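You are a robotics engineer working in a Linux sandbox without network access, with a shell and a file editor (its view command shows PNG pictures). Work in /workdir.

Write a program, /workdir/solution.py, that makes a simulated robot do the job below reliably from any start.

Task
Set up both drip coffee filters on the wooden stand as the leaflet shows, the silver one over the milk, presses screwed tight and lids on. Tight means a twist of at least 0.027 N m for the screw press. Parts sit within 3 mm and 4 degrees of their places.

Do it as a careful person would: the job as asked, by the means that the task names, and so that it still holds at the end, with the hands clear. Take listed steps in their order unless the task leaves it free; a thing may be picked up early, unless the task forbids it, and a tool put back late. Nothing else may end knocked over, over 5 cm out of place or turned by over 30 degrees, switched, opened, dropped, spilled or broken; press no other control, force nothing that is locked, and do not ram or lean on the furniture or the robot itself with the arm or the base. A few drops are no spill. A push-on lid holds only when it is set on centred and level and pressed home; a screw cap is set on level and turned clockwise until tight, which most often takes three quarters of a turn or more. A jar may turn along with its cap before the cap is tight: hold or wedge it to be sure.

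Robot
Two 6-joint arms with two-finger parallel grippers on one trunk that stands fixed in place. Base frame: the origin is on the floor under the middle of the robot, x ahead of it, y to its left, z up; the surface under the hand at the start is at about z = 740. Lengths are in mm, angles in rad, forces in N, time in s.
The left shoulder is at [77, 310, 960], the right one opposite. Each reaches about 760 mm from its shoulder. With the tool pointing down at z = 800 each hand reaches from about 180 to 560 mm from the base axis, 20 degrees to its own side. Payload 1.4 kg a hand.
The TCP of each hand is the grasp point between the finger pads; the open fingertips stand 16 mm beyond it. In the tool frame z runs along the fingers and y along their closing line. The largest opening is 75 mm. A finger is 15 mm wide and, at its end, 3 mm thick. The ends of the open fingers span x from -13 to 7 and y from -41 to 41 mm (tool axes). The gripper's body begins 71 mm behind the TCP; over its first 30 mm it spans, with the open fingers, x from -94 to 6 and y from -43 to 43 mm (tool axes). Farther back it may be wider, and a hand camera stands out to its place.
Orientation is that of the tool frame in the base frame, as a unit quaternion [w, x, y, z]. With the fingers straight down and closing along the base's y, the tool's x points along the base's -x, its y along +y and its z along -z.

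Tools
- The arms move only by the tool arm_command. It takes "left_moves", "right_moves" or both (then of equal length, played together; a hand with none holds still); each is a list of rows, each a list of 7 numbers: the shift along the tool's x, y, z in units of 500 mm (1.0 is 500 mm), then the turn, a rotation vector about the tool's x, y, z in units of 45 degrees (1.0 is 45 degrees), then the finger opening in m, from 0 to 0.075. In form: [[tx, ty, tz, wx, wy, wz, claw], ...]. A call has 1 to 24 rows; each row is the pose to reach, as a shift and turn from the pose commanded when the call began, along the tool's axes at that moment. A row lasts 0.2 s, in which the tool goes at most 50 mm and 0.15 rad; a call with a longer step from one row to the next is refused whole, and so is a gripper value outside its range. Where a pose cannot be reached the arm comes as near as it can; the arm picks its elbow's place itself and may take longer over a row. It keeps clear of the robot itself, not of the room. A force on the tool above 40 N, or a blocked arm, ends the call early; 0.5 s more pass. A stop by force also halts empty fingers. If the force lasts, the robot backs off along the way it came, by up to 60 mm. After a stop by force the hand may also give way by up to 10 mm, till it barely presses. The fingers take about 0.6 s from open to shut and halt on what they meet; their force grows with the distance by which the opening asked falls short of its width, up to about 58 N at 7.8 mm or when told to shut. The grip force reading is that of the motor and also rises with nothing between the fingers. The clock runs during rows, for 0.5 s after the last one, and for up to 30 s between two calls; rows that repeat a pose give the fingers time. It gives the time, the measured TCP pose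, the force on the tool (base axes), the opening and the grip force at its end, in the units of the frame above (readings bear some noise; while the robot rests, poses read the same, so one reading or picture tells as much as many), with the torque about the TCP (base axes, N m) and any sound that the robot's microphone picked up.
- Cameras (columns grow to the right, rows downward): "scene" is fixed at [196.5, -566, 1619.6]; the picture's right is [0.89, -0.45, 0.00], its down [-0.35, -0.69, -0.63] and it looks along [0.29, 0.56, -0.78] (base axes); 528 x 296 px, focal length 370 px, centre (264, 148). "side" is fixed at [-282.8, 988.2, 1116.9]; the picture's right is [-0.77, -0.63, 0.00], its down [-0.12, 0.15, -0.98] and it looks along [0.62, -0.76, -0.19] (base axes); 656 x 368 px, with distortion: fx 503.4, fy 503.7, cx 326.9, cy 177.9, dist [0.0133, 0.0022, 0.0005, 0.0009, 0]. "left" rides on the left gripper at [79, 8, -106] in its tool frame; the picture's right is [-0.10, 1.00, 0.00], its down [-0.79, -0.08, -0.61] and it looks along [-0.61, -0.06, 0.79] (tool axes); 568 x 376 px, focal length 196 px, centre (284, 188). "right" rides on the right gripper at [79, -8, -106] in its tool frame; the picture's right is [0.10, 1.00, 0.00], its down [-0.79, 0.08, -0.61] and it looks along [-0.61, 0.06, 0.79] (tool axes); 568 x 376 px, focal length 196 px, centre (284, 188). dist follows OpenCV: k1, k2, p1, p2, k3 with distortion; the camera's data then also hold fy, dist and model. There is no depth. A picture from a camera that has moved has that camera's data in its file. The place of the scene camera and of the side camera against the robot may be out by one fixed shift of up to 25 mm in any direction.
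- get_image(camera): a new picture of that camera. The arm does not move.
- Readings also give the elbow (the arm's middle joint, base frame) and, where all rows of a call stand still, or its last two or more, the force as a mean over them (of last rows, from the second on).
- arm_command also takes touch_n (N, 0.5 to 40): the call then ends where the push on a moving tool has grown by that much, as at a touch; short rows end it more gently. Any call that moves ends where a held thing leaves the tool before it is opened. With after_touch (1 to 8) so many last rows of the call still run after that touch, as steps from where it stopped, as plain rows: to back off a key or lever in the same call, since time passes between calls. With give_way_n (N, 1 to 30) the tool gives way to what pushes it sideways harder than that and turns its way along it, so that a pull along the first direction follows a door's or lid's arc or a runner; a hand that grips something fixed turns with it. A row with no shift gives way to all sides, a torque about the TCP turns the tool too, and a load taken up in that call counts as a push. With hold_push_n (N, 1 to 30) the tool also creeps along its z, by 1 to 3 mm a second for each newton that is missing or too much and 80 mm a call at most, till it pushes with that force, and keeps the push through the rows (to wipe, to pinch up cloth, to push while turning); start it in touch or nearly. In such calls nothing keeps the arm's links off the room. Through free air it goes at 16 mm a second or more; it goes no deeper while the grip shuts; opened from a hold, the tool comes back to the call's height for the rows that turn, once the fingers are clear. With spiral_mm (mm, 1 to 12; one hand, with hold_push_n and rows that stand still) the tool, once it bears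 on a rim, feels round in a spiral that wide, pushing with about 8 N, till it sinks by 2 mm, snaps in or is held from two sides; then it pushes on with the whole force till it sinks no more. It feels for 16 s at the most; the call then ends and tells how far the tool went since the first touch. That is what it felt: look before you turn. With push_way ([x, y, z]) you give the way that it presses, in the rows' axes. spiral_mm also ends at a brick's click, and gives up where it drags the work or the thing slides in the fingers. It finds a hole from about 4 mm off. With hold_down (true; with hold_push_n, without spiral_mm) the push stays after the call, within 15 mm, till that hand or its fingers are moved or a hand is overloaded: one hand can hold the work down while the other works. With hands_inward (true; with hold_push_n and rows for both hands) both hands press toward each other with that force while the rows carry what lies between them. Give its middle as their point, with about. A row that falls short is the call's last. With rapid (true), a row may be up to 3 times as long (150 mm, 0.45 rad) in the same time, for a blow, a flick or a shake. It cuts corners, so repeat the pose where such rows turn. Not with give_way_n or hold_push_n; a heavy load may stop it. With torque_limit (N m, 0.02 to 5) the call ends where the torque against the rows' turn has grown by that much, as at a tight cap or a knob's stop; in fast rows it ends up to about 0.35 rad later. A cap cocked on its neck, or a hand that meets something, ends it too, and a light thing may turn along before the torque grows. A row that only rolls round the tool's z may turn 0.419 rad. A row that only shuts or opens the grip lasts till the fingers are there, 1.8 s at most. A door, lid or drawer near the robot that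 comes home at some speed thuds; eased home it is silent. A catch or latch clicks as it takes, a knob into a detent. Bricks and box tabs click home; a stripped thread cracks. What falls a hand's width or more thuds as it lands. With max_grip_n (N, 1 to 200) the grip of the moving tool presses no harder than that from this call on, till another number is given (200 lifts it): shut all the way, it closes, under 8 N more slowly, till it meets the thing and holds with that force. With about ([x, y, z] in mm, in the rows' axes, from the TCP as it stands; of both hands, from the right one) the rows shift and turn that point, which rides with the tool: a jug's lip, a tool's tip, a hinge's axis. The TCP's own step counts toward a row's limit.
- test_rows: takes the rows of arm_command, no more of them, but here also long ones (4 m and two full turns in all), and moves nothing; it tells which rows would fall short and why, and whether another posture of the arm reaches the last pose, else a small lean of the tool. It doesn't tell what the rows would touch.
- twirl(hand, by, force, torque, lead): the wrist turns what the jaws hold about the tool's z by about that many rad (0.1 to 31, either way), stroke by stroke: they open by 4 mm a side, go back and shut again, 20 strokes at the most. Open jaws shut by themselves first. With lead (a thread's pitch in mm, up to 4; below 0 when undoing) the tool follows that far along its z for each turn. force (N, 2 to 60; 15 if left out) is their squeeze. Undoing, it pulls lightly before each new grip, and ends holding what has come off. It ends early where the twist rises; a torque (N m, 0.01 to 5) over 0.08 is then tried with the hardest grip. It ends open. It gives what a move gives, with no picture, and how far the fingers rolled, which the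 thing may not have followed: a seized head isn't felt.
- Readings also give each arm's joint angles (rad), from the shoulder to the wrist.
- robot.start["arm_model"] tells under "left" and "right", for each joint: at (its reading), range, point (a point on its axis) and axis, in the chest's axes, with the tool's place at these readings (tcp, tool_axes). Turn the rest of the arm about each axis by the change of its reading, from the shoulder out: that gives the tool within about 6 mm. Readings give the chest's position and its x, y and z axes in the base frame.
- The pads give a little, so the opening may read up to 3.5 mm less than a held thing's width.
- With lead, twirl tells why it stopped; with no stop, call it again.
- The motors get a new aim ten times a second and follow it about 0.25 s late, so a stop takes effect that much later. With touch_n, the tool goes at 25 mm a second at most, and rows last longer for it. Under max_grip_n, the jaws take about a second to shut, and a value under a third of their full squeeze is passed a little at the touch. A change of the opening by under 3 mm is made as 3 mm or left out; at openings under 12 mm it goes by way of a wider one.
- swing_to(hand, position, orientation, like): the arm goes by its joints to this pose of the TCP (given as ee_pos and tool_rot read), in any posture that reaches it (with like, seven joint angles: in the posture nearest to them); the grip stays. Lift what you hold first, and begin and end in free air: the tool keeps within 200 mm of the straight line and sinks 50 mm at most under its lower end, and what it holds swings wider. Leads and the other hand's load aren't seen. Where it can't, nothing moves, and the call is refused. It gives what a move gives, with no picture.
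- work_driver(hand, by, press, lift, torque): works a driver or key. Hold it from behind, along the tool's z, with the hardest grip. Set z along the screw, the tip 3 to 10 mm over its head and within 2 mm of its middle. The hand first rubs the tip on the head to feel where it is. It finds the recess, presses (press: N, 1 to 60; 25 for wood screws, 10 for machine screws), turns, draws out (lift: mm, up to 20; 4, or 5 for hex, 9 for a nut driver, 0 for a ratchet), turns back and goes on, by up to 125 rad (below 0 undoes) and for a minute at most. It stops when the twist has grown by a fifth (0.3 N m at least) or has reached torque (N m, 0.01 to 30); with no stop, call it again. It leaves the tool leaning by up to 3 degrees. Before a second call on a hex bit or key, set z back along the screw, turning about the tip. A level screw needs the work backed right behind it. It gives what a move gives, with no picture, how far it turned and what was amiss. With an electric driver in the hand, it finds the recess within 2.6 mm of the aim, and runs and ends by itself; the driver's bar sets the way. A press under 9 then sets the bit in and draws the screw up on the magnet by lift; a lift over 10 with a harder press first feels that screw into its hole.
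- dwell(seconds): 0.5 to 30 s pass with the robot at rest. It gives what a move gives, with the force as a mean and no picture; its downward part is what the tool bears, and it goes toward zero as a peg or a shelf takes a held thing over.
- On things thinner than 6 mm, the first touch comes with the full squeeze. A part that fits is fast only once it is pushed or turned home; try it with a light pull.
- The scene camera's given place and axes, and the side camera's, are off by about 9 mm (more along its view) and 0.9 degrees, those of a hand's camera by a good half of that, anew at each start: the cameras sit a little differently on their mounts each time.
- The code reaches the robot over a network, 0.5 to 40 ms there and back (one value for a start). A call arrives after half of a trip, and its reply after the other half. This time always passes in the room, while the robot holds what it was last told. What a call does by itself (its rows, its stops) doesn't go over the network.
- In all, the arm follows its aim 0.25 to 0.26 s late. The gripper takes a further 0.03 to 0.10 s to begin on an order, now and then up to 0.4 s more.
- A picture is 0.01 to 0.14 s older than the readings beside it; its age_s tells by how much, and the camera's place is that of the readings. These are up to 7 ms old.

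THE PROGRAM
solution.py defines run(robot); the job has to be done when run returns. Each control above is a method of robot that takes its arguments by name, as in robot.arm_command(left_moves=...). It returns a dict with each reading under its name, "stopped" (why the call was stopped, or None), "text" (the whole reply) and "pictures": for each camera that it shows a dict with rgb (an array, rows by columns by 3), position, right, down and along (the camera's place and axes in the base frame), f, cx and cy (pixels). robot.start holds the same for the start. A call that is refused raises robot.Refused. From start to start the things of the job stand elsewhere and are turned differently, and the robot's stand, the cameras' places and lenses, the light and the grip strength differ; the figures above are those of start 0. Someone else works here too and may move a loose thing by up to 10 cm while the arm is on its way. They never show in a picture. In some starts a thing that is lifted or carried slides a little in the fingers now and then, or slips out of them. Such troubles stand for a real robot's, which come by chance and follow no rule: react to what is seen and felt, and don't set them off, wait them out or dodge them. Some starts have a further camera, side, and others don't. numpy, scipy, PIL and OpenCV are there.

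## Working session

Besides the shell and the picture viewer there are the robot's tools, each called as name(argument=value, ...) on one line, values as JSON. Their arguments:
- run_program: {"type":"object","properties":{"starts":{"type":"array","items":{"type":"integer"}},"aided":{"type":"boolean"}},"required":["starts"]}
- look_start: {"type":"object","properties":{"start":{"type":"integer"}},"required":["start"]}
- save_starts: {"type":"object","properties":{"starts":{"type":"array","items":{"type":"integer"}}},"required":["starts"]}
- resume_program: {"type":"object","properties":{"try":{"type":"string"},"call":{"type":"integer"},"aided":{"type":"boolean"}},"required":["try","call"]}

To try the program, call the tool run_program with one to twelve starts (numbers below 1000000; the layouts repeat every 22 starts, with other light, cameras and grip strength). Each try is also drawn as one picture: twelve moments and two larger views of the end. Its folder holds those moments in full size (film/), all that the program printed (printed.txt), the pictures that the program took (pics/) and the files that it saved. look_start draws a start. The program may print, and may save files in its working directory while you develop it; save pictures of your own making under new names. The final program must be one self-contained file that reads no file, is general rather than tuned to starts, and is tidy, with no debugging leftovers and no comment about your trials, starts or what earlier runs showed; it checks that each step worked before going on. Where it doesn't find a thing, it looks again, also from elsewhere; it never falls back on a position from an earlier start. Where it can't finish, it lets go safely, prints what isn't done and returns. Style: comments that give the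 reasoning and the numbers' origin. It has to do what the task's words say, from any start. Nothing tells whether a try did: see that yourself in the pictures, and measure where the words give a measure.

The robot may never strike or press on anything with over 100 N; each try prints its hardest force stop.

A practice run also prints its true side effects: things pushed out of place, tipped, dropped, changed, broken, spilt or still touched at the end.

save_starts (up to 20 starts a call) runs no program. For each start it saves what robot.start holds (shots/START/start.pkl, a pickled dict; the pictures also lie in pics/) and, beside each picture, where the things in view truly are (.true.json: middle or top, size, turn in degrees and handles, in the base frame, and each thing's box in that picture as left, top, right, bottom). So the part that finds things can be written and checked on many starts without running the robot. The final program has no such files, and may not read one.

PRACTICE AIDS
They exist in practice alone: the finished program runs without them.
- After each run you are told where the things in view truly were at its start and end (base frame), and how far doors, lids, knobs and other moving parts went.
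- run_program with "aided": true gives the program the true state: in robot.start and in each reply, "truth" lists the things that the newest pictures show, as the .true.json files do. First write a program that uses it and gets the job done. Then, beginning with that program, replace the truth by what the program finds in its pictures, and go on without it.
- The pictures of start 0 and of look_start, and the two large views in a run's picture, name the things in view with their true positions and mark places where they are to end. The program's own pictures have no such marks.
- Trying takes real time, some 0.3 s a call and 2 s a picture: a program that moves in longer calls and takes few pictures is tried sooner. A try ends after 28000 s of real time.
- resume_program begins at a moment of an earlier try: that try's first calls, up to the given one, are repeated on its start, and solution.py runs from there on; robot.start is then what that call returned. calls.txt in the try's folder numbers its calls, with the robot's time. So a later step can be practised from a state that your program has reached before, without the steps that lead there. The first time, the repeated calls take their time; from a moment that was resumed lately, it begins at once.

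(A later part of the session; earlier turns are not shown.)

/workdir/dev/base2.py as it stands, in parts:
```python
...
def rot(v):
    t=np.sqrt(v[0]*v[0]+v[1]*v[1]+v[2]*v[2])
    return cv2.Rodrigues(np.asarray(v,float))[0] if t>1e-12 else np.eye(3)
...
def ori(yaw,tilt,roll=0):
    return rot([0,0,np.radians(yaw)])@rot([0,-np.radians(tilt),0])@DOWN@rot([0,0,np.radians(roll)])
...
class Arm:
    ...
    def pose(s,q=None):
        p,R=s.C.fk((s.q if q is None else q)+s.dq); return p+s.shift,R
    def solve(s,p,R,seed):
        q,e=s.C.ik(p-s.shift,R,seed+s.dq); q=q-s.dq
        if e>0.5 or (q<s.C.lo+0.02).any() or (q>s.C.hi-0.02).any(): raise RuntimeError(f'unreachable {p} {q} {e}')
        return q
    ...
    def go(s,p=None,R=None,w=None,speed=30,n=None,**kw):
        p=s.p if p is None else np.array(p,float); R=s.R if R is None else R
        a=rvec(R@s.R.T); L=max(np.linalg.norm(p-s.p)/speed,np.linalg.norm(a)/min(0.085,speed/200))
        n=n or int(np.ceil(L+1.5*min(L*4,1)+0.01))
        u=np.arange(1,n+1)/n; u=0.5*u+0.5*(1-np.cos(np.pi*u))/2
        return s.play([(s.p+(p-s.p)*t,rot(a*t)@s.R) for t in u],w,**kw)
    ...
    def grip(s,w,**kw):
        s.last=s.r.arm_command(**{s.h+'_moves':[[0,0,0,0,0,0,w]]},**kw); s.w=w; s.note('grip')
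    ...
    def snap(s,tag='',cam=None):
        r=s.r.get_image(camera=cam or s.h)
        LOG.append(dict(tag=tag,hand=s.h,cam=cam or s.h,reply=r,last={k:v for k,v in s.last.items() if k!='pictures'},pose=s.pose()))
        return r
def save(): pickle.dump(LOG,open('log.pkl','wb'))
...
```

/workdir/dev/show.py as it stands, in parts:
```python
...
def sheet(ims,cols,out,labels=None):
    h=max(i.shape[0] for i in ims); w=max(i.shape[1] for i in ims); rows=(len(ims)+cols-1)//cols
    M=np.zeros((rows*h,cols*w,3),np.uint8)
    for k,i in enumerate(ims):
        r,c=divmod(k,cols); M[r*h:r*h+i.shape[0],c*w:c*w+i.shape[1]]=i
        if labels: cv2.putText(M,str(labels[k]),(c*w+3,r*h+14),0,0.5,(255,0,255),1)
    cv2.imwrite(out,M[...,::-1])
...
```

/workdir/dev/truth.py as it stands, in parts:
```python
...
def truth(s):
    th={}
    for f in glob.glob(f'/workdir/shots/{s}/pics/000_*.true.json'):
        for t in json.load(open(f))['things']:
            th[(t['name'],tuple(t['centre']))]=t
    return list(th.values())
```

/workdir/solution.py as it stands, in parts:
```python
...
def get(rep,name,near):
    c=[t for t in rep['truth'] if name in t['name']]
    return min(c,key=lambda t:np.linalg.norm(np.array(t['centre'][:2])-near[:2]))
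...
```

```bash
cd /workdir; cat dev/base2.py; cat dev/exp4.py
```

```text
import numpy as np, pickle, cv2, time
from scipy.spatial.transform import Rotation as Rot
np.set_printoptions(precision=1,suppress=True,linewidth=170)
def rot(v):
    t=np.sqrt(v[0]*v[0]+v[1]*v[1]+v[2]*v[2])
    return cv2.Rodrigues(np.asarray(v,float))[0] if t>1e-12 else np.eye(3)
def rvec(R): return Rot.from_matrix(R).as_rotvec()
def quat(q): return Rot.from_quat([q[1],q[2],q[3],q[0]]).as_matrix()
DOWN=np.diag([-1.,1,-1]); UP=np.array([0,0,1.])
def ori(yaw,tilt,roll=0):
    return rot([0,0,np.radians(yaw)])@rot([0,-np.radians(tilt),0])@DOWN@rot([0,0,np.radians(roll)])
J=[0,1,3,4,5,6]
class Chain:
    def __init__(s,start,hand):
        m=start['arm_model'][hand]; c=np.array(start['chest position'])
        s.at=np.array(m['at'])[J]; s.lo,s.hi=np.array(m['range'])[J].T
        s.pt=np.array(m['point'])[J]+c; ax=np.array(m['axis'])[J]; s.ax=ax/np.linalg.norm(ax,axis=1)[:,None]
        s.tcp=np.array(m['tcp'])+c; U,_,V=np.linalg.svd(np.array(m['tool_axes']).T); s.R=U@V
    def fk(s,q,full=False):
        R=np.eye(3); t=np.zeros(3); P=[];A=[]
        for i in range(6):
            P.append(R@s.pt[i]+t); A.append(R@s.ax[i])
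            Ri=rot(s.ax[i]*(q[i]-s.at[i])); t=t+R@(s.pt[i]-Ri@s.pt[i]); R=R@Ri
        if full: return R@s.tcp+t,R@s.R,np.array(P),np.array(A)
        return R@s.tcp+t,R@s.R
    def ik(s,p,R,q0=None,it=60):
        q=(s.at if q0 is None else q0).copy()
        for _ in range(it):
            pp,RR,P,A=s.fk(q,True)
            e=np.r_[p-pp,200*rvec(R@RR.T)]
            if np.linalg.norm(e)<0.01: break
            Jm=np.vstack([np.cross(A,pp-P).T,200*A.T])
            d=np.linalg.solve(Jm.T@Jm+9*np.eye(6),Jm.T@e)
            d*=min(1,0.4/max(1e-9,abs(d).max()))
            q=q+d; q[2]=max(q[2],-0.2)
        return q,np.linalg.norm(e)
LOG=[]
class Arm:
    def __init__(s,robot,h,dq=(0,)*6,shift=(0,0,0)):
        s.r=robot; s.h=h; s.last=robot.start; s.C=Chain(robot.start,h); s.dq=np.radians(dq); s.shift=np.array(shift,float)
        s.w=0.075; s.qc=s.q.copy(); s.qd=s.q.copy(); s.sag=np.zeros(6); s.band=np.array([3,11,8,6.5,5,6])*1e-3; s.dir=np.zeros(6); s.verbose=True
        s.p,s.R=s.pose(); s.F=np.zeros(3); s.push=np.zeros(6)
    @property
    def q(s): return np.array(s.last[s.h+'_joint angles'])[J]
    def pose(s,q=None):
        p,R=s.C.fk((s.q if q is None else q)+s.dq); return p+s.shift,R
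    def solve(s,p,R,seed):
        q,e=s.C.ik(p-s.shift,R,seed+s.dq); q=q-s.dq
        if e>0.5 or (q<s.C.lo+0.02).any() or (q>s.C.hi-0.02).any(): raise RuntimeError(f'unreachable {p} {q} {e}')
        return q
    def scale(s,q):
        P=s.C.fk(q,True)[2]; k=np.ones(6); k[1]=np.linalg.norm(P[3][:2]-P[0][:2])/400; return k
    def play(s,poses,w=None,learn=True,tag='',F=None,**kw):
        w=s.w if w is None else w; F0=s.F; F=s.F if F is None else np.array(F,float); k=0
        for i in range(0,len(poses),24):
            p0,R0=s.C.fk(s.qc); rows=[]; moved=np.zeros(6); qcs=[]
            qc=s.qc-s.push; qd=s.qd.copy(); seed=qd.copy()
            for p,R in poses[i:i+24]:
                seed=q=s.solve(p,R,seed); d=q-qd; mv=abs(d)>0.0009
                moved=np.where(mv,np.where(np.sign(d)==s.dir,moved,0)+abs(d),moved)
                s.dir=np.where(mv,np.sign(d),s.dir); qd=np.where(mv,q,qd)
                qc=np.where(mv,q-s.sag+s.dir*s.band*s.scale(q),qc); qcs.append(qc)
                k+=1; s.F=F0+(F-F0)*k/len(poses); pp,_,P,Ax=s.C.fk(q,True); s.push=np.cross(Ax,pp-P)@s.F/1000/np.array([80,80,80,10,10,10])
                pc,Rc=s.C.fk(qc+s.push); rows.append([float(x) for x in (*(R0.T@(pc-p0)/500),*(rvec(R0.T@Rc)/(np.pi/4)),w)])
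            s.last=s.r.arm_command(**{s.h+'_moves':rows},**kw); s.w=w; s.qc=qc+s.push; s.qd=s.q.copy(); s.p,s.R=p,R
            if s.last['stopped']:
                print('STOP',s.last['stopped']); s.qc=s.q.copy(); s.p,s.R=s.pose(); break
            if learn: s.sag+=np.where(moved>0.002,0.5*(s.q-q),0)
        s.note(tag); return s.last
    def go(s,p=None,R=None,w=None,speed=30,n=None,**kw):
        p=s.p if p is None else np.array(p,float); R=s.R if R is None else R
        a=rvec(R@s.R.T); L=max(np.linalg.norm(p-s.p)/speed,np.linalg.norm(a)/min(0.085,speed/200))
        n=n or int(np.ceil(L+1.5*min(L*4,1)+0.01))
        u=np.arange(1,n+1)/n; u=0.5*u+0.5*(1-np.cos(np.pi*u))/2
        return s.play([(s.p+(p-s.p)*t,rot(a*t)@s.R) for t in u],w,**kw)
    def settle(s,tol=0.7,tag=''):
        for i in range(4):
            if np.linalg.norm(s.pose()[0]-s.p)<tol: break
            s.play([(s.p,s.R)]*1,tag=' settle')
    def grip(s,w,**kw):
        s.last=s.r.arm_command(**{s.h+'_moves':[[0,0,0,0,0,0,w]]},**kw); s.w=w; s.note('grip')
    def note(s,tag):
        mp,mR=s.pose(); h=s.h
        if s.verbose: print(tag,h[0],s.last['time_s'],s.p,'err',(mp-s.p),np.degrees(rvec(mR@s.R.T)),'F',s.last[h+'_contact_force'],'Tz',s.last[h+'_wrist_torque'][2],'w',s.last[h+'_grip_width'],s.last[h+'_gripper_force'],s.last['stopped'] or '',s.last.get('sound',''))
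    def snap(s,tag='',cam=None):
        r=s.r.get_image(camera=cam or s.h)
        LOG.append(dict(tag=tag,hand=s.h,cam=cam or s.h,reply=r,last={k:v for k,v in s.last.items() if k!='pictures'},pose=s.pose()))
        return r
def save(): pickle.dump(LOG,open('log.pkl','wb'))
def tr(rep,*names):
    print('   TRUTH',[(t['name'][-10:],t['centre'],t['yaw'],t['tilt'],t['foot_top_z']) for t in rep.get('truth',[]) if any(n in t['name'] for n in names) and ('press' not in t['name'] or t['centre'][1]<100)])
def get(rep,name,near):
    c=[t for t in rep['truth'] if name in t['name']]
    return min(c,key=lambda t:np.linalg.norm(np.array(t['centre'][:2])-near[:2]))
def st(A):
    p=get(A.last,'press',A.p); c=get(A.last,'red filter chamber',A.p)
    print(p['centre'][2],p['yaw'],p['tilt'],p['foot_top_z'],'ch',c['yaw'],c['tilt'],'rel',(p['yaw']-c['yaw'])%360,'Tz',A.last['right_wrist_torque'][2],'F',A.last['right_contact_force'],'err',A.pose()[0]-A.p,A.last['text'].split('chest axes')[1][64:])
def run(robot):
  try:
    pass
    if 'arm_model' not in robot.start: robot.start['arm_model']=pickle.load(open('/workdir/shots/0/start.pkl','rb'))['arm_model']
    A=Arm(robot,'right',[-0.44,-0.4,0.24,-0.02,-0.69,-0.88],[-1.9,1.5,-1.7]); A.w=0.024; A.verbose=False
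    A.snap(); A.go(A.p+[0,0,40]); p,R=A.C.fk(A.q); q=Rot.from_matrix(R).as_quat()
    A.last=robot.swing_to(hand='right',position=[float(x) for x in p],orientation=[float(x) for x in np.roll(q,1)]); A.qc=A.C.ik(p,R,A.q)[0]
    c=np.array([389.5,-149.5,791.]); A.snap()
    A.go(c+[0,0,30],ori(-25,15)); A.go(c,speed=8)
    A.grip(0,max_grip_n=30); A.go(F=[0,0,-14],n=3,learn=False); A.go(None,ori(75,15),learn=False); st(A); A.go(F=[0,0,0],n=3,learn=False); A.grip(0.024)
    for N in (2,2,4,6,9,12,16,22,28):
        A.grip(0,max_grip_n=max(15,2*N)); A.go(F=[0,0,-N],n=3,learn=False)
        A.go(None,ori(-5,15),learn=False); print('N',N,end=' '); st(A); T=[]
        for i in range(4):
            r=robot.dwell(seconds=0.6); T.append(r['right_wrist_torque'][2])
        print('      ',T,r['right_contact_force'],A.last['right_grip_width'],A.last['right_gripper_force'])
        A.go(F=[0,0,0],n=3,learn=False)
        A.grip(0.024); A.go(None,ori(75,15),learn=False)
  finally: save()
```

```bash
cd /workdir; cat dev/calib.py dev/fitarm2.py dev/ov.py dev/show.py dev/truth.py
```

```text
import sys; sys.path.insert(0,'/workdir/dev')
from show import *; from ov import *; from truth import *; from kin import *
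from scipy.optimize import least_squares
from scipy.ndimage import map_coordinates
def samp(img,uv):
    m=(uv-0.5).astype(np.float32).reshape(-1,1,2); n=len(m)
    pad=(-n)%1000; m=np.concatenate([m,np.zeros((pad,1,2),np.float32)]).reshape(-1,1000,2)
    o=cv2.remap(img,m,None,cv2.INTER_LINEAR,borderMode=cv2.BORDER_REPLICATE).reshape(n+pad,-1)[:n]
    return o.reshape(uv.shape[:-1]+(-1,))
def model(T):
    X=[];D=[];K=[]
    def add(P,k):
        X.append((P[1:]+P[:-1])/2); d=P[1:]-P[:-1]; D.append(d/np.linalg.norm(d,axis=1)[:,None]); K.extend([k]*len(d))
    for t in T:
        n=t['name']
        if 'size' not in t or t['tilt']: continue
        c=np.array(t['centre']); z0,z1=t['foot_top_z']; P=lambda z:np.array([c[0],c[1],z])
        y=np.radians(t['yaw']); u=np.array([np.cos(y),np.sin(y),0]); v=np.array([-u[1],u[0],0])
        if 'stand' in n or 'board' in n:
            a,b=t['size'][0]/2,t['size'][1]/2
            C=[P(z1)+u*a*i+v*b*j for i,j in [(1,1),(1,-1),(-1,-1),(-1,1),(1,1)]]
            for i in range(4): add(np.linspace(C[i],C[i+1],25),n)
            if 'stand' in n:
                for s in (1,-1): add(circ(P(z1)+u*s*60,29.5,30),'recess')
        elif 'saucer' in n: add(circ(P(z0+8),40,40),n)
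        elif 'chamber' in n: add(circ(P(z1),24.5,30),n)
        elif 'lid' in n: add(circ(P(z0+6),29,30),n)
        elif 'press' in n: add(circ(P(z0+1),22,20),n)
    return np.vstack(X),np.vstack(D),np.array(K)
def gmask(ims):
    g=np.percentile(np.array([i.max(2) for i in ims]),65,axis=0)
    m=(g<95).astype(np.uint8); n,lab=cv2.connectedComponents(m); m=(lab==lab[360,284]).astype(np.uint8)
    m=cv2.morphologyEx(m,cv2.MORPH_CLOSE,np.ones((15,15),np.uint8)); m[275:,110:460]=1
    return cv2.dilate(m,np.ones((11,11),np.uint8))
def normals(p,X,D,c,R):
    uv,z=proj(p,X,c,R); t=proj(p,X+D*0.5,c,R)[0]-uv; t/=np.linalg.norm(t,axis=-1,keepdims=True)+1e-9
    return uv,np.stack([-t[...,1],t[...,0]],-1),z
def visible(uv,z,mask,m=3):
    ok=(z>30)&(uv[:,0]>m)&(uv[:,0]<568-m)&(uv[:,1]>m)&(uv[:,1]<376-m)
    i=uv.astype(int).clip(0,[567,375]); return ok&(mask[i[:,1],i[:,0]]==0)
def search(img,uv,n,r):
    s=np.arange(-r-1,r+1.01,0.5); pr=samp(img,uv[:,None]+n[:,None]*s[None,:,None])
    g=np.linalg.norm(pr[:,2:]-pr[:,:-2],axis=2); s=s[1:-1]
    pk=(g[:,1:-1]>=g[:,2:])&(g[:,1:-1]>g[:,:-2]); sc=np.where(pk,np.minimum(g[:,1:-1],25)*np.exp(-0.5*(s[1:-1]/(0.6*r))**2),0)
    k=sc.argmax(1)+1; i=np.arange(len(uv)); a,b,c=g[i,k-1],g[i,k],g[i,k+1]
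    return s[k]+0.25*(a-c)/np.minimum(a-2*b+c,-1e-6),(sc.max(1)>4)
def fitcam(p,M,mask,c,R,coarse=True):
    X,D,K=M; img=cv2.GaussianBlur(p['rgb'].astype(np.float32),(0,0),0.7)
    if coarse:
        b=cv2.GaussianBlur(img,(0,0),1.5); gx=cv2.Sobel(b,-1,1,0)/8; gy=cv2.Sobel(b,-1,0,1)/8
        S=np.dstack([(gx*gx).sum(2),(gx*gy).sum(2),(gy*gy).sum(2)]); S/=(S[...,:1]+S[...,2:]+9); S[mask>0]=0; S=cv2.GaussianBlur(S,(0,0),1.5)
        rng=np.random.default_rng(0); uv,n,z=normals(p,X,D,c,R); ok=visible(uv,z,mask,-10); Xs,Ds=X[ok][::2],D[ok][::2]
        def score(v):
            uv,n,z=normals(p,Xs,Ds,c+v[3:],R@rot(v[:3])); s=samp(S,uv)
            return ((s[:,0]-s[:,2])*(n[:,0]**2-n[:,1]**2)+4*s[:,1]*n[:,0]*n[:,1])[visible(uv,z,mask,0)].sum()
        mu=np.zeros(6); sd=np.array([.05,.05,.04,8,8,8])
        V=mu+sd*rng.normal(size=(600,6)); sc=np.array([score(v) for v in V])
        for it in range(8):
            e=np.argsort(-sc)[:12]; sd=sd*0.65; N=np.repeat(V[e],12,0)+sd*rng.normal(size=(144,6))*0.6
            V=np.vstack([V[e],N]); sc=np.r_[sc[e],[score(v) for v in N]]
        v=V[sc.argmax()]; c=c+v[3:]; R=R@rot(v[:3])
    for r in (6,4,3,2,2):
        uv,n,z=normals(p,X,D,c,R); ok=visible(uv,z,mask); d,good=search(img,uv[ok],n[ok],r)
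        Xo=X[ok][good]; no=n[ok][good]; q=uv[ok][good]+no*d[good,None]
        f=lambda v:((proj(p,Xo,c+v[3:],R@rot(v[:3]/100))[0]-q)*no).sum(1)
        s=least_squares(f,np.zeros(6),loss='cauchy',f_scale=r/5); c=c+s.x[3:]; R=R@rot(s.x[:3]/100)
    return c,R,(np.abs(s.fun)<1).sum()/ok.sum(),(Xo,no,q,K[ok][good],s.fun)
if __name__=='__main__':
  for s in map(int,sys.argv[1:]):
    L=pickle.load(open(f'/workdir/runs/005_start{s}/log.pkl','rb')); M=model(truth(s)); out=[]
    for h in ('left','right'):
        E=[e for e in L if e['cam']==h]; mask=gmask([e['reply']['pictures'][h]['rgb'] for e in E])
        for e in E:
            p=e['reply']['pictures'][h]; c0,R0=camof(p); c,R,fr,obs=fitcam(p,M,mask,c0,R0)
            out.append(dict(h=h,c0=c0,R0=R0,c=c,R=R,fr=fr,obs=obs,last=e['last'],tag=e['tag'],p=p))
    pickle.dump(out,open(f'/workdir/dev/cal{s}.pkl','wb'))
import sys; sys.path.insert(0,'/workdir/dev')
from calib import *
np.set_printoptions(precision=2,suppress=True,linewidth=190)
def Q(q): return Rot.from_quat(np.roll(q,-1)).as_matrix()
for s in (0,5,9,13):
  st=pickle.load(open(f'/workdir/shots/{s}/start.pkl','rb')); A=pickle.load(open(f'/workdir/dev/cal{s}.pkl','rb'))
  for h in ('left','right'):
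    C=Chain(st,h); O=[o for o in A if o['h']==h]
    for o in O:
        o['q']=np.array(o['last'][h+'_joint angles'])[J]; o['fk']=C.fk(o['q'],True)
    def pred(x,o,mode):
        p,R,P,Ax=o['fk']; dq=x[:6]*np.pi/180
        p2,R2=C.fk(o['q']+dq); dR=R2@R.T
        if mode==1: p2=p2+x[12:15]
        if mode==2: p2=p+x[12:15]
        if mode==3: p2=C.fk(o['q']+x[15:21]*np.pi/180)[0]
        if mode==4: p2=C.fk(o['q']+x[15:21]*np.pi/180)[0]+x[12:15]
        Rc=dR@o['R0']; c=p2+dR@(o['c0']-p)
        return c+Rc@x[6:9],Rc@rot(x[9:12]*np.pi/180)
    for mode in (1,2,3):
        def res(x):
            r=[]
            for o in O:
                c,R=pred(x,o,mode); r.append(np.r_[c-o['c'],4*np.degrees(rvec(R@o['R'].T))])
            return np.r_[np.ravel(r),x[:6]/10,x[6:9]/10,x[9:12]/1,x[12:]/20]
        f=least_squares(res,np.zeros(21),loss='soft_l1'); r=f.fun[:6*len(O)].reshape(-1,6)
        print(s,h[0],mode,'dq',f.x[:6],'cam',f.x[6:9].round(1),f.x[9:12].round(1),'x',(f.x[12:15] if mode<3 else f.x[15:]).round(1),'mad',1.48*np.median(abs(r),0)/[1,1,1,4,4,4])
import numpy as np, cv2
def camof(p): 
    R=np.array([p['right'],p['down'],p['along']]).T; U,_,V=np.linalg.svd(R)
    return np.array(p['position'],float),U@V
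def proj(p,X,c=None,R=None):
    if c is None: c,R=camof(p)
    Y=(X-c)@R; z=np.maximum(Y[...,2:],1e-3)
    return Y[...,:2]/z*p['f']+[p['cx'],p['cy']],Y[...,2]
def circ(c,r,n=60):
    a=np.linspace(0,2*np.pi,n+1); return np.c_[r*np.cos(a),r*np.sin(a),0*a]+c
def curves(T):
    out=[]
    for t in T:
        n=t['name']
        if 'size' not in t or t['tilt']: continue
        c=np.array(t['centre']); z0,z1=t['foot_top_z']; P=lambda z:np.array([c[0],c[1],z])
        y=np.radians(t['yaw']); u=np.array([np.cos(y),np.sin(y),0]); v=np.array([-u[1],u[0],0])
        if 'stand' in n or 'board' in n:
            a,b=t['size'][0]/2,t['size'][1]/2
            C=[P(z1)+u*a*i+v*b*j for i,j in [(1,1),(1,-1),(-1,-1),(-1,1),(1,1)]]
            out.append(np.vstack([np.linspace(C[i],C[i+1],20) for i in range(4)]))
            if 'stand' in n: out+=[circ(P(z1)+u*s*60,29) for s in (1,-1)]
        elif 'saucer' in n: out+=[circ(P(z0+8),40),circ(P(z1),28)]
        elif 'chamber' in n: out+=[circ(P(z0),26),circ(P(z1),26)]
        elif 'glass' in n or 'tumbler' in n: out+=[circ(P(z0),28),circ(P(z1),28)]
        elif 'lid' in n: out+=[circ(P(z0+6),29),circ(P(z1),6.5)]
        elif 'press' in n: out+=[circ(P(z0+1),22),circ(P(z1),6.5)]
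    return out
def draw(p,cs,s=1.6,c=None,R=None,col=(0,0,255)):
    im=cv2.resize(p['rgb'],None,fx=s,fy=s,interpolation=cv2.INTER_CUBIC)
    for X in cs:
        uv,z=proj(p,X,c,R)
        for i in range(len(uv)-1):
            if z[i]>20 and z[i+1]>20: cv2.line(im,*[tuple(((q*s-0.5)*16).round().astype(int).clip(-99999,99999).tolist()) for q in uv[i:i+2]],col,1,cv2.LINE_AA,4)
    return im
import sys,pickle,cv2,numpy as np
def sheet(ims,cols,out,labels=None):
    h=max(i.shape[0] for i in ims); w=max(i.shape[1] for i in ims); rows=(len(ims)+cols-1)//cols
    M=np.zeros((rows*h,cols*w,3),np.uint8)
    for k,i in enumerate(ims):
        r,c=divmod(k,cols); M[r*h:r*h+i.shape[0],c*w:c*w+i.shape[1]]=i
        if labels: cv2.putText(M,str(labels[k]),(c*w+3,r*h+14),0,0.5,(255,0,255),1)
    cv2.imwrite(out,M[...,::-1])
def up(i,s): return cv2.resize(np.ascontiguousarray(i),None,fx=s,fy=s,interpolation=cv2.INTER_CUBIC)
import json,glob
def truth(s):
    th={}
    for f in glob.glob(f'/workdir/shots/{s}/pics/000_*.true.json'):
        for t in json.load(open(f))['things']:
            th[(t['name'],tuple(t['centre']))]=t
    return list(th.values())
```

View /workdir/start0/pics/000_scene.png

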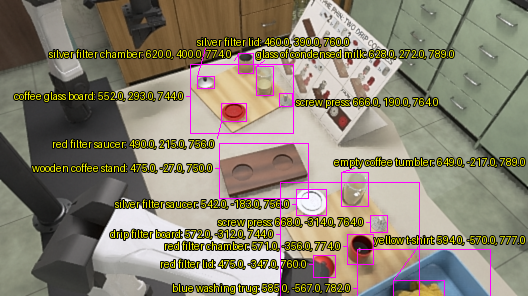

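```bash
cd /workdir; ls pics; python -c "
import pickle
for f in ['runs/004_start0/log.pkl','runs/007_start0/log.pkl','runs/008_start0/log.pkl']:
    L=pickle.load(open(f,'rb')); print(f,len(L)); print([(i,e['tag'],e['cam']) for i,e in enumerate(L)])
"; python - <<E
import sys; sys.path.insert(0,'dev')
from truth import *
for t in truth(0): print(t)
E
```

```text
runs/004_start0/log.pkl 16
[(0, 'a', 'left'), (1, 'leaf', 'left'), (2, 'leaf', 'left'), (3, 'leaf', 'left'), (4, 'leaf', 'left'), (5, 'board', 'left'), (6, 'saucer', 'left'), (7, 'lid', 'left'), (8, 'chamber', 'left'), (9, 'glass', 'left'), (10, 'board', 'right'), (11, 'saucer', 'right'), (12, 'chamber', 'right'), (13, 'press', 'right'), (14, 'glass', 'right'), (15, 'stand', 'right')]
runs/007_start0/log.pkl 7
[(0, 'chamber', 'right'), (1, 'held', 'right'), (2, 'held', 'right'), (3, 'gripper', 'left'), (4, 'placed', 'right'), (5, 'gripper', 'left'), (6, 'inside', 'right')]
runs/008_start0/log.pkl 13
[(0, 'gripper', 'left'), (1, 'placed', 'right'), (2, 'gripper', 'left'), (3, 'press', 'right'), (4, 'press', 'right'), (5, 'heldpress', 'right'), (6, 'heldpress', 'right'), (7, 'gripper', 'left'), (8, 'over', 'right'), (9, 'in', 'right'), (10, 'released', 'right'), (11, 'gripper', 'left'), (12, 'released', 'right')]
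{'name': 'wooden coffee stand', 'centre': [475.0, -27.0, 750.0], 'size': [230.0, 120.0, 21.0], 'yaw': 171.0, 'tilt': 0, 'foot_top_z': [740.0, 761.0], 'box': [40, 180, 148, 256]}
{'name': 'glass of condensed milk', 'centre': [628.0, 272.0, 789.0], 'size': [56.0, 56.0, 82.0], 'yaw': -165.0, 'tilt': 0, 'foot_top_z': [748.0, 830.0], 'box': [231, 246, 251, 287]}
{'name': 'silver filter saucer', 'centre': [542.0, -183.0, 756.0], 'size': [80.0, 80.0, 17.0], 'yaw': 147.0, 'tilt': 0, 'foot_top_z': [748.0, 765.0], 'box': [48, 236, 84, 256]}
{'name': 'silver filter chamber', 'centre': [620.0, 400.0, 774.0], 'size': [52.0, 52.0, 52.0], 'yaw': 61.0, 'tilt': 0, 'foot_top_z': [748.0, 800.0], 'box': [276, 241, 298, 270]}
{'name': 'silver filter lid', 'centre': [460.0, 390.0, 760.0], 'size': [58.0, 58.0, 25.0], 'yaw': -117.0, 'tilt': 0, 'foot_top_z': [748.0, 773.0], 'box': [260, 191, 287, 213]}
{'name': 'empty coffee tumbler', 'centre': [649.0, -217.0, 789.0], 'size': [56.0, 56.0, 82.0], 'yaw': -23.0, 'tilt': 0, 'foot_top_z': [748.0, 830.0], 'box': [48, 262, 96, 300]}
{'name': 'red filter saucer', 'centre': [490.0, 215.0, 756.0], 'size': [80.0, 80.0, 17.0], 'yaw': -79.0, 'tilt': 0, 'foot_top_z': [748.0, 765.0], 'box': [183, 207, 196, 220]}
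{'name': 'red filter chamber', 'centre': [571.0, -356.0, 774.0], 'size': [52.0, 52.0, 52.0], 'yaw': 41.0, 'tilt': 0, 'foot_top_z': [748.0, 800.0], 'box': [0, 249, 34, 277]}
{'name': 'red filter lid', 'centre': [475.0, -347.0, 760.0], 'size': [58.0, 58.0, 25.0], 'yaw': -55.0, 'tilt': 0, 'foot_top_z': [748.0, 773.0]}
{'name': 'screw press', 'centre': [666.0, 190.0, 764.0], 'size': [44.0, 44.0, 33.0], 'yaw': -105.0, 'tilt': 0, 'foot_top_z': [748.0, 781.0]}
{'name': 'screw press', 'centre': [668.0, -314.0, 764.0], 'size': [44.0, 44.0, 33.0], 'yaw': -29.0, 'tilt': 0, 'foot_top_z': [748.0, 781.0], 'box': [50, 268, 71, 284]}
{'name': 'coffee glass board', 'centre': [552.0, 293.0, 744.0], 'size': [260.0, 250.0, 8.0], 'yaw': -79.0, 'tilt': 0, 'foot_top_z': [740.0, 748.0], 'box': [166, 177, 305, 266]}
{'name': 'blue washing trug', 'centre': [585.0, -567.0, 782.0], 'size': [300.0, 235.0, 85.0], 'yaw': 180.0, 'tilt': 0, 'foot_top_z': [740.0, 825.0], 'box': [0, 257, 41, 311]}
{'name': 'yellow t-shirt', 'centre': [594.0, -570.0, 777.0], 'corners': [[549.0, -669.0, 747.0], [694.0, -500.0, 748.0], [645.0, -469.0, 749.0], [476.0, -618.0, 753.0]], 'top_z': 856.0, 'own_corners': [[590.0, -491.0, 746.0], [598.0, -563.0, 746.0], [496.0, -619.0, 746.0], [671.0, -516.0, 746.0]], 'lies_open': 0.21, 'neck': [571.0, -654.0, 750.0]}
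{'name': 'drip filter board', 'centre': [572.0, -312.0, 744.0], 'size': [260.0, 250.0, 8.0], 'yaw': -90.0, 'tilt': 0, 'foot_top_z': [740.0, 748.0], 'box': [0, 217, 109, 279]}
```

```bash
cd /workdir; python - <<E
import sys; sys.path.insert(0,'dev')
from show import *
L=pickle.load(open('runs/004_start0/log.pkl','rb'))
ims=[e['reply']['pictures'][e['cam']]['rgb'] for e in L]
sheet([ims[i] for i in (5,6,7,8,9,10,11,12,13,14,15,3)],3,'/tmp/a.png',labels=[L[i]['tag'] for i in (5,6,7,8,9,10,11,12,13,14,15,3)])
E
```

```text
(no output)
```

View /tmp/a.png

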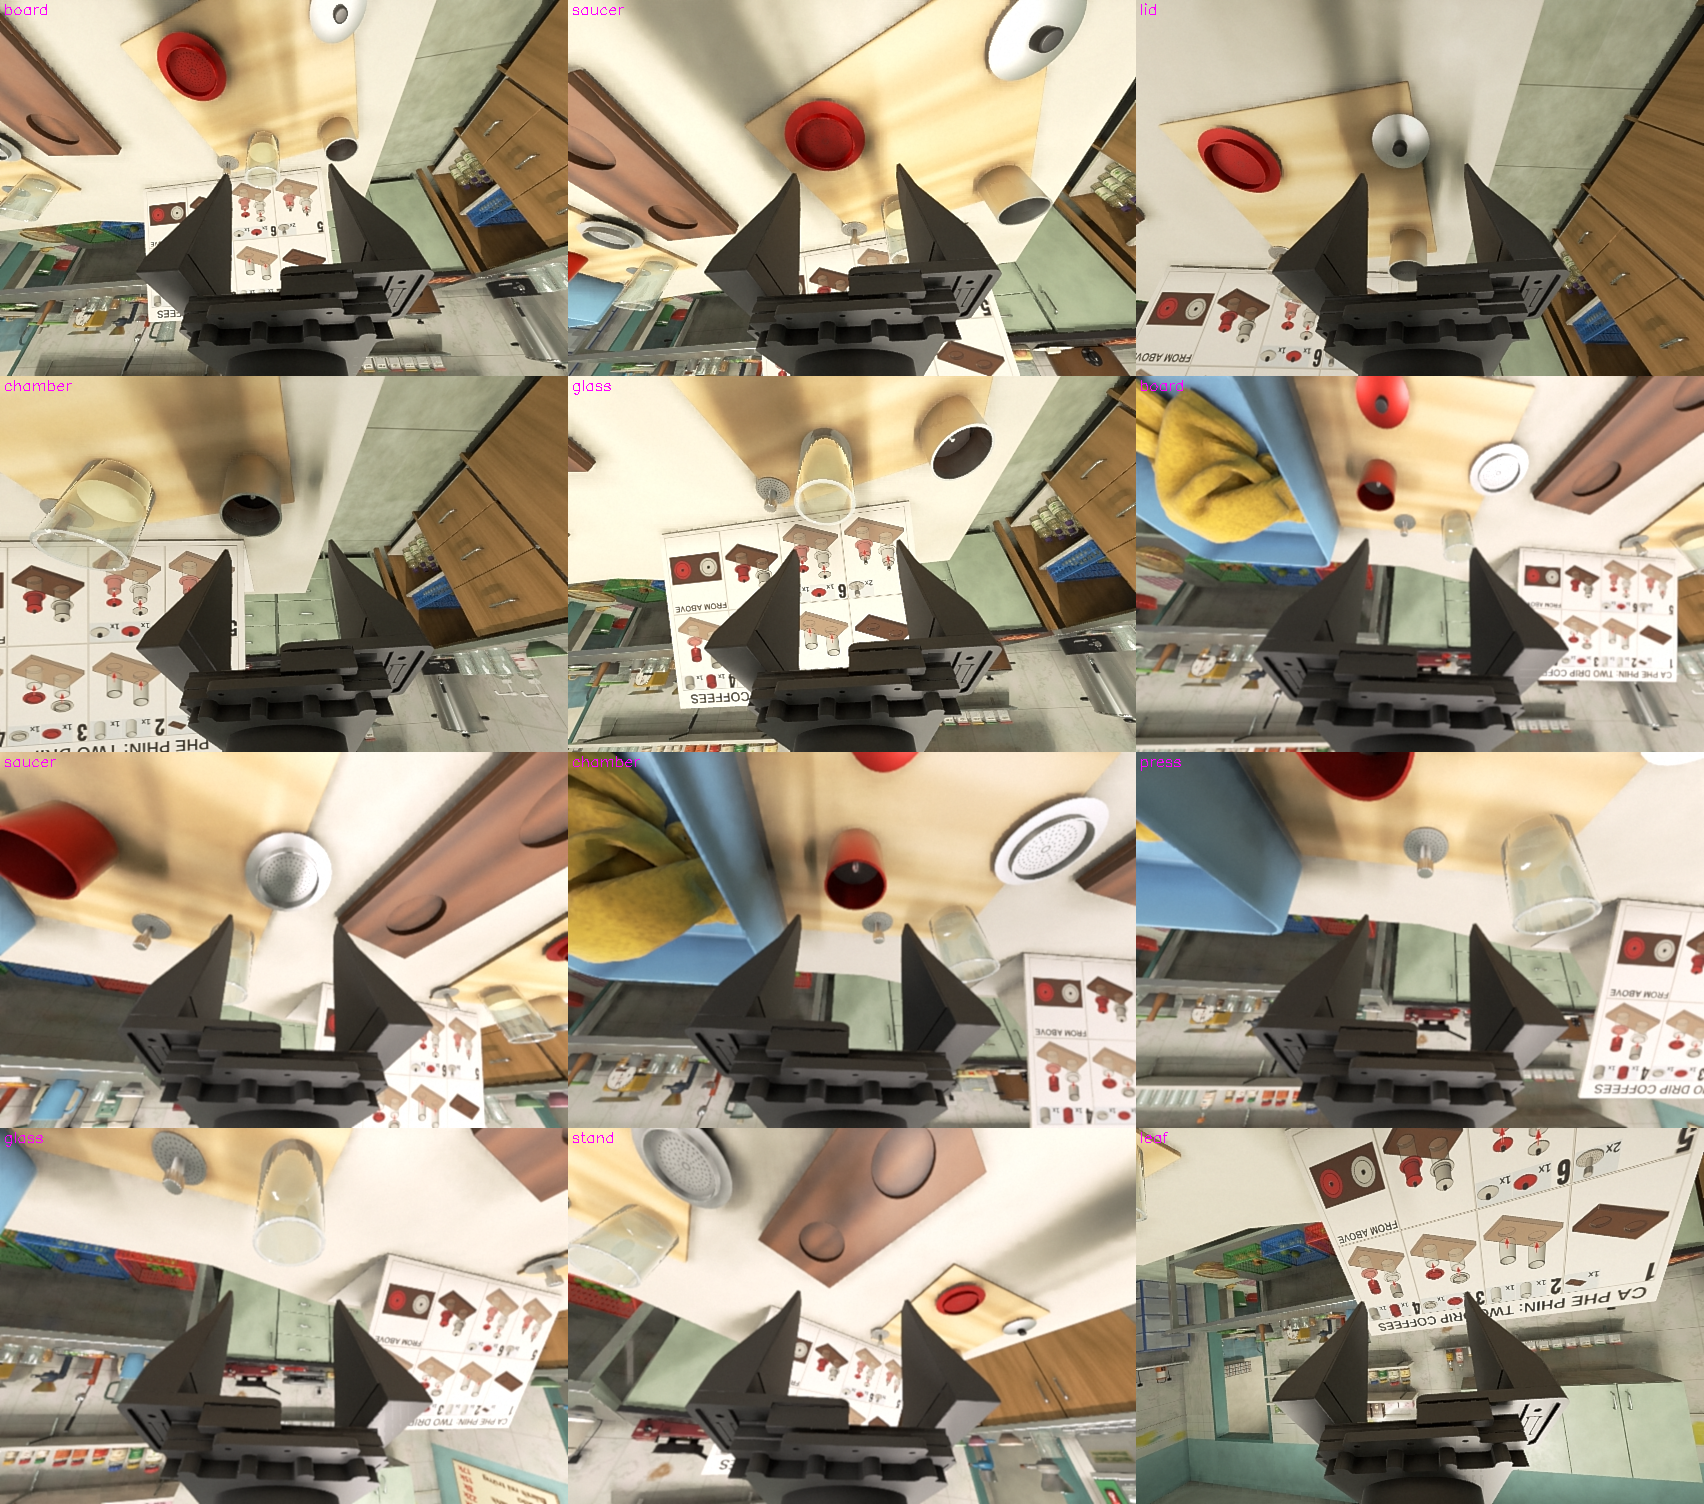

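```bash
cd /workdir; python - <<E
import sys; sys.path.insert(0,'dev')
from show import *
L=pickle.load(open('runs/007_start0/log.pkl','rb'))+pickle.load(open('runs/008_start0/log.pkl','rb'))
ims=[e['reply']['pictures'][e['cam']]['rgb'] for e in L]
I=(1,3,5,9,12,14,15,16,18)
sheet([ims[i] for i in I],3,'/tmp/a.png',labels=[L[i]['tag'] for i in I])
E
ls -la --time-style=full-iso runs/005_start*/log.pkl runs/005_start*/printed.txt; ls -ld --time-style=full-iso runs/*; tail -2 runs/005_start0/calls.txt | cut -c1-200
```

```text
-rw-r--r-- 1 agent agent 36283666 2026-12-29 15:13:36.870385686 +0000 runs/005_start0/log.pkl
-rw-r--r-- 1 agent agent        0 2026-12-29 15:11:33.055164169 +0000 runs/005_start0/printed.txt
-rw-r--r-- 1 agent agent 36286030 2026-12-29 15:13:33.202385511 +0000 runs/005_start13/log.pkl
-rw-r--r-- 1 agent agent        0 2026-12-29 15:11:34.842056652 +0000 runs/005_start13/printed.txt
-rw-r--r-- 1 agent agent 36285410 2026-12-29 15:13:35.062385599 +0000 runs/005_start5/log.pkl
-rw-r--r-- 1 agent agent        0 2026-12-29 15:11:33.141438658 +0000 runs/005_start5/printed.txt
-rw-r--r-- 1 agent agent 36285986 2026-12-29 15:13:38.030385741 +0000 runs/005_start9/log.pkl
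-rw-r--r-- 1 agent agent        0 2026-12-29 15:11:35.190143430 +0000 runs/005_start9/printed.txt
drwxr-xr-x 3 agent agent 4096 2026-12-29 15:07:25.298349583 +0000 runs/003_start1
drwxr-xr-x 4 agent agent 4096 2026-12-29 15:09:59.230375281 +0000 runs/004_start0
drwxr-xr-x 4 agent agent 4096 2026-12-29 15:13:44.714386061 +0000 runs/005_start0
drwxr-xr-x 4 agent agent 4096 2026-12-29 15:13:40.602385864 +0000 runs/005_start13
drwxr-xr-x 4 agent agent 4096 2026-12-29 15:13:42.734385966 +0000 runs/005_start5
drwxr-xr-x 4 agent agent 4096 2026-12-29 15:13:45.674386107 +0000 runs/005_start9
drwxr-xr-x 4 agent agent 4096 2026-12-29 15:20:19.334404926 +0000 runs/006_start0
drwxr-xr-x 4 agent agent 4096 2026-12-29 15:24:11.710416035 +0000 runs/007_start0
drwxr-xr-x 4 agent agent 4096 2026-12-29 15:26:26.558422482 +0000 runs/008_start0
drwxr-xr-x 4 agent agent 4096 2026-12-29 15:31:13.722436210 +0000 runs/009_start0
drwxr-xr-x 4 agent agent 4096 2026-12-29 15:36:36.334451633 +0000 runs/010_start0
drwxr-xr-x 4 agent agent 4096 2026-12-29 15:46:34.238480217 +0000 runs/011_start0
drwxr-xr-x 4 agent agent 4096 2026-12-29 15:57:01.882510222 +0000 runs/012_start0
125 119.0 s get_image
126 121.2 s arm_command
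```

View /tmp/a.png

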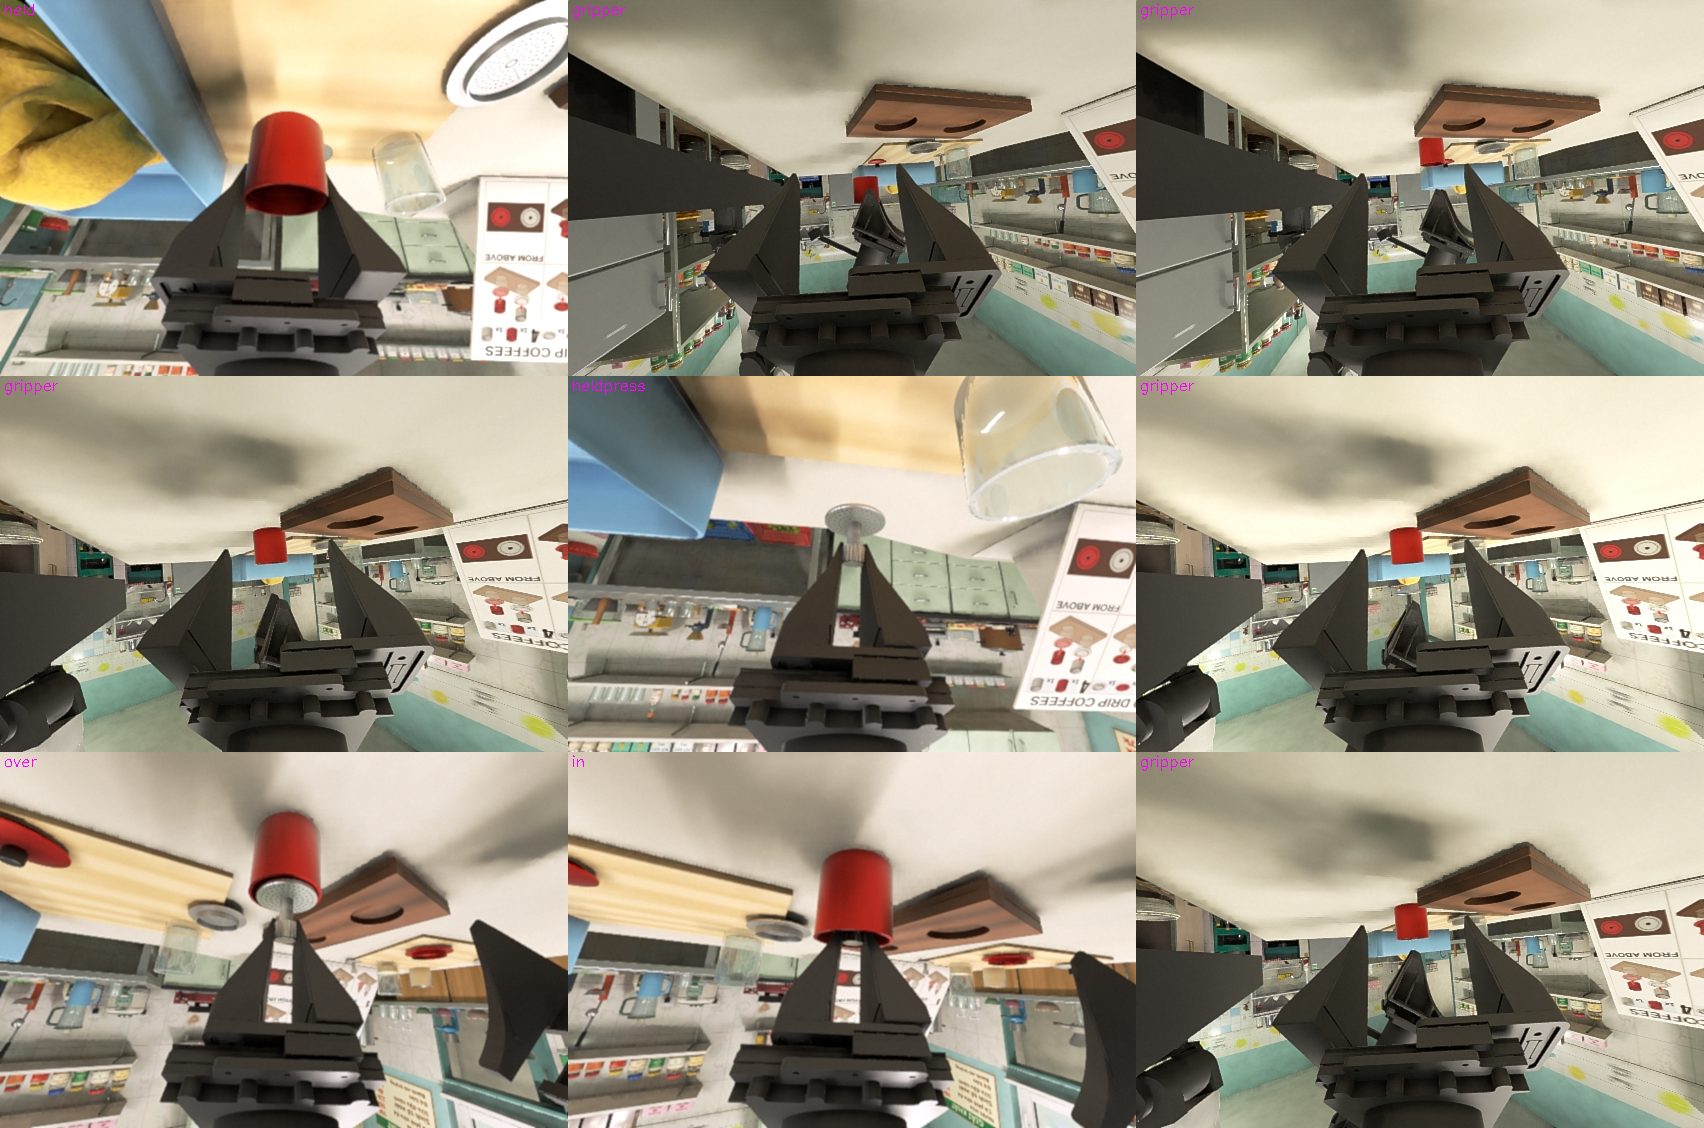

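```bash
cd /workdir
cat > dev/exp5.py <<'E'
CAM=np.array([79,0,-106.])
def tru(A,name,near=None):
    c=[t for t in A.seen if name in t['name']]
    t=c[-1] if near is None else min(c[::-1],key=lambda t:np.linalg.norm(np.array(t['centre'][:2])-near[:2])//30)
    return t
def see(A,tag='',cam=None):
    r=A.snap(tag,cam); SEEN.extend(t for t in r.get('truth',[]) if 'size' in t)
SEEN=[]
def radial(A,p): return np.degrees(np.arctan2(p[1]-(300 if A.h=='left' else -300),p[0]-60))
def look(A,X,tilt,dist,off=18,dyaw=0):
    R=ori(radial(A,X)+dyaw,tilt); a=np.radians(37.5-off); d=np.array([-np.sin(a),0,np.cos(a)])
    return X-dist*R@d-R@CAM,R
def mintilt(A,ps,lo=10):
    for t in range(lo,70,3):
        try:
            for p in ps: A.solve(np.array(p,float),ori(radial(A,p),t),A.C.at)
            if all(A.solve(np.array(p,float),ori(radial(A,p),t),A.C.at)[2]<2.75 for p in ps): return t
        except RuntimeError: pass
def home(A):
    s=1 if A.h=='left' else -1
    A.go([330,s*300,max(A.p[2],930)],ori(0,20),w=0.075,speed=45)
def show(A,*names):
    print('   ',A.last['time_s'],[(t['name'][-10:],t['centre'],t['tilt'],t['foot_top_z']) for t in A.last.get('truth',[]) if any(n in t['name'] for n in names) and abs(t['centre'][1])<150],'err',A.pose()[0]-A.p,'F',A.last[A.h+'_contact_force'],'w',A.last[A.h+'_grip_width'])
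def transfer(A,B,name,gz,w,to,z1,force=10,near=None,photo=True):
    t=tru(A,name,near); p=np.array([*t['centre'][:2],t['foot_top_z'][0]]); q=np.array([*to[:2],z1])
    tilt=mintilt(A,[p+[0,0,gz+30],q+[0,0,gz+30]]); print(name,'tilt',tilt)
    R=ori(radial(A,p),tilt); g=p+[0,0,gz]
    A.go(g-R[:,2]*110+[0,0,20],R,w=w,speed=45); see(A,'pre '+name)
    t=tru(A,name,near); p=np.array([*t['centre'][:2],t['foot_top_z'][0]]); g=p+[0,0,gz]
    A.go(g+[0,0,30]-R[:,2]*10); A.go(g,speed=10); see(A,'at '+name)
    A.grip(0,max_grip_n=force); print('  grip',A.last[A.h+'_grip_width'],A.pose()[0]-g)
    A.go(g+[0,0,30],speed=10); see(A,'held '+name)
    A.go(A.p-[0,0,-90]-90*R[:,2]*[1,1,0]/np.linalg.norm(R[:2,2]))
    if photo:
        X=np.array([400,0,930.]); A.go(X+[0,0,gz],ori(radial(A,X),tilt))
        for bt,d in ((70,170),(90,170)):
            B.go(*look(B,X,bt,d,22),w=0.0); see(B,'side '+name)
        s=1 if A.h=='left' else -1; ax=np.array([-.66,-s*-.75*-1,0]); v=X-B.p; v[2]=0; v/=np.linalg.norm(v); k=np.cross(UP,v)
        if 'milk' not in name:
            Q=rot(k*0.6); A.go(X+Q@[0,0,gz],Q@A.R); see(B,'under '+name)
        home(B)
    R=ori(radial(A,q),tilt); A.go(q+[0,0,gz+30],R); see(A,'over '+name)
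    t=tru(A,name,q); off=np.array([*t['centre'][:2],t['foot_top_z'][0]])-A.pose()[0]; print('  held off',off,t['tilt'])
    A.go(q-off+[0,0,14],speed=10); see(A,'near '+name); show(A,name)
    A.go(q-off-[0,0,4],speed=6,learn=False); see(A,'in '+name); show(A,name)
    A.go(A.pose()[0],n=2,learn=False); A.grip(w); A.go(A.p+[0,0,25],speed=10); see(A,'left '+name); show(A,name)
    A.go(A.p-R[:,2]*80+[0,0,10]); see(A,'after '+name); home(A)
    return tru(A,name,q)
def run(robot):
  try:
    R_=Arm(robot,'right',[-0.44,-0.4,0.24,-0.02,-0.69,-0.88],[-1.9,1.5,-1.7]); L_=Arm(robot,'left',[-0.2,0.13,0.37,2.07,0.13,-2.98],[7.7,-3.3,-2.1])
    for A in (R_,L_): A.verbose=False; A.seen=SEEN; home(A); see(A)
    see(R_,cam='scene')
    s=tru(R_,'stand'); y=np.radians(s['yaw']); u=np.array([np.cos(y),np.sin(y),0]); u*=np.sign(u[1]); a=np.array(s['centre'])+60*u; b=np.array(s['centre'])-60*u
    g1=transfer(L_,R_,'milk',66,0.075,a,752); g2=transfer(R_,L_,'tumbler',66,0.075,b,752)
    s1=transfer(R_,L_,'silver filter saucer',26.5,0.075,g1['centre'],g1['foot_top_z'][1]-7); s2=transfer(L_,R_,'red filter saucer',26.5,0.075,g2['centre'],g2['foot_top_z'][1]-7)
    c1=transfer(L_,R_,'silver filter chamber',40,0.075,s1['centre'],s1['foot_top_z'][1]-8,photo=False); c2=transfer(R_,L_,'red filter chamber',40,0.075,s2['centre'],s2['foot_top_z'][1]-8)
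    p2=transfer(R_,L_,'press',36,0.026,c2['centre'],c2['foot_top_z'][0]+21,near=np.array([660,-314]))
    l1=transfer(L_,R_,'silver filter lid',30,0.04,c1['centre'],c1['foot_top_z'][1]-5)
  finally: save()
E
cat dev/base2.py dev/exp5.py > solution.py
```

```text
(no output)
```

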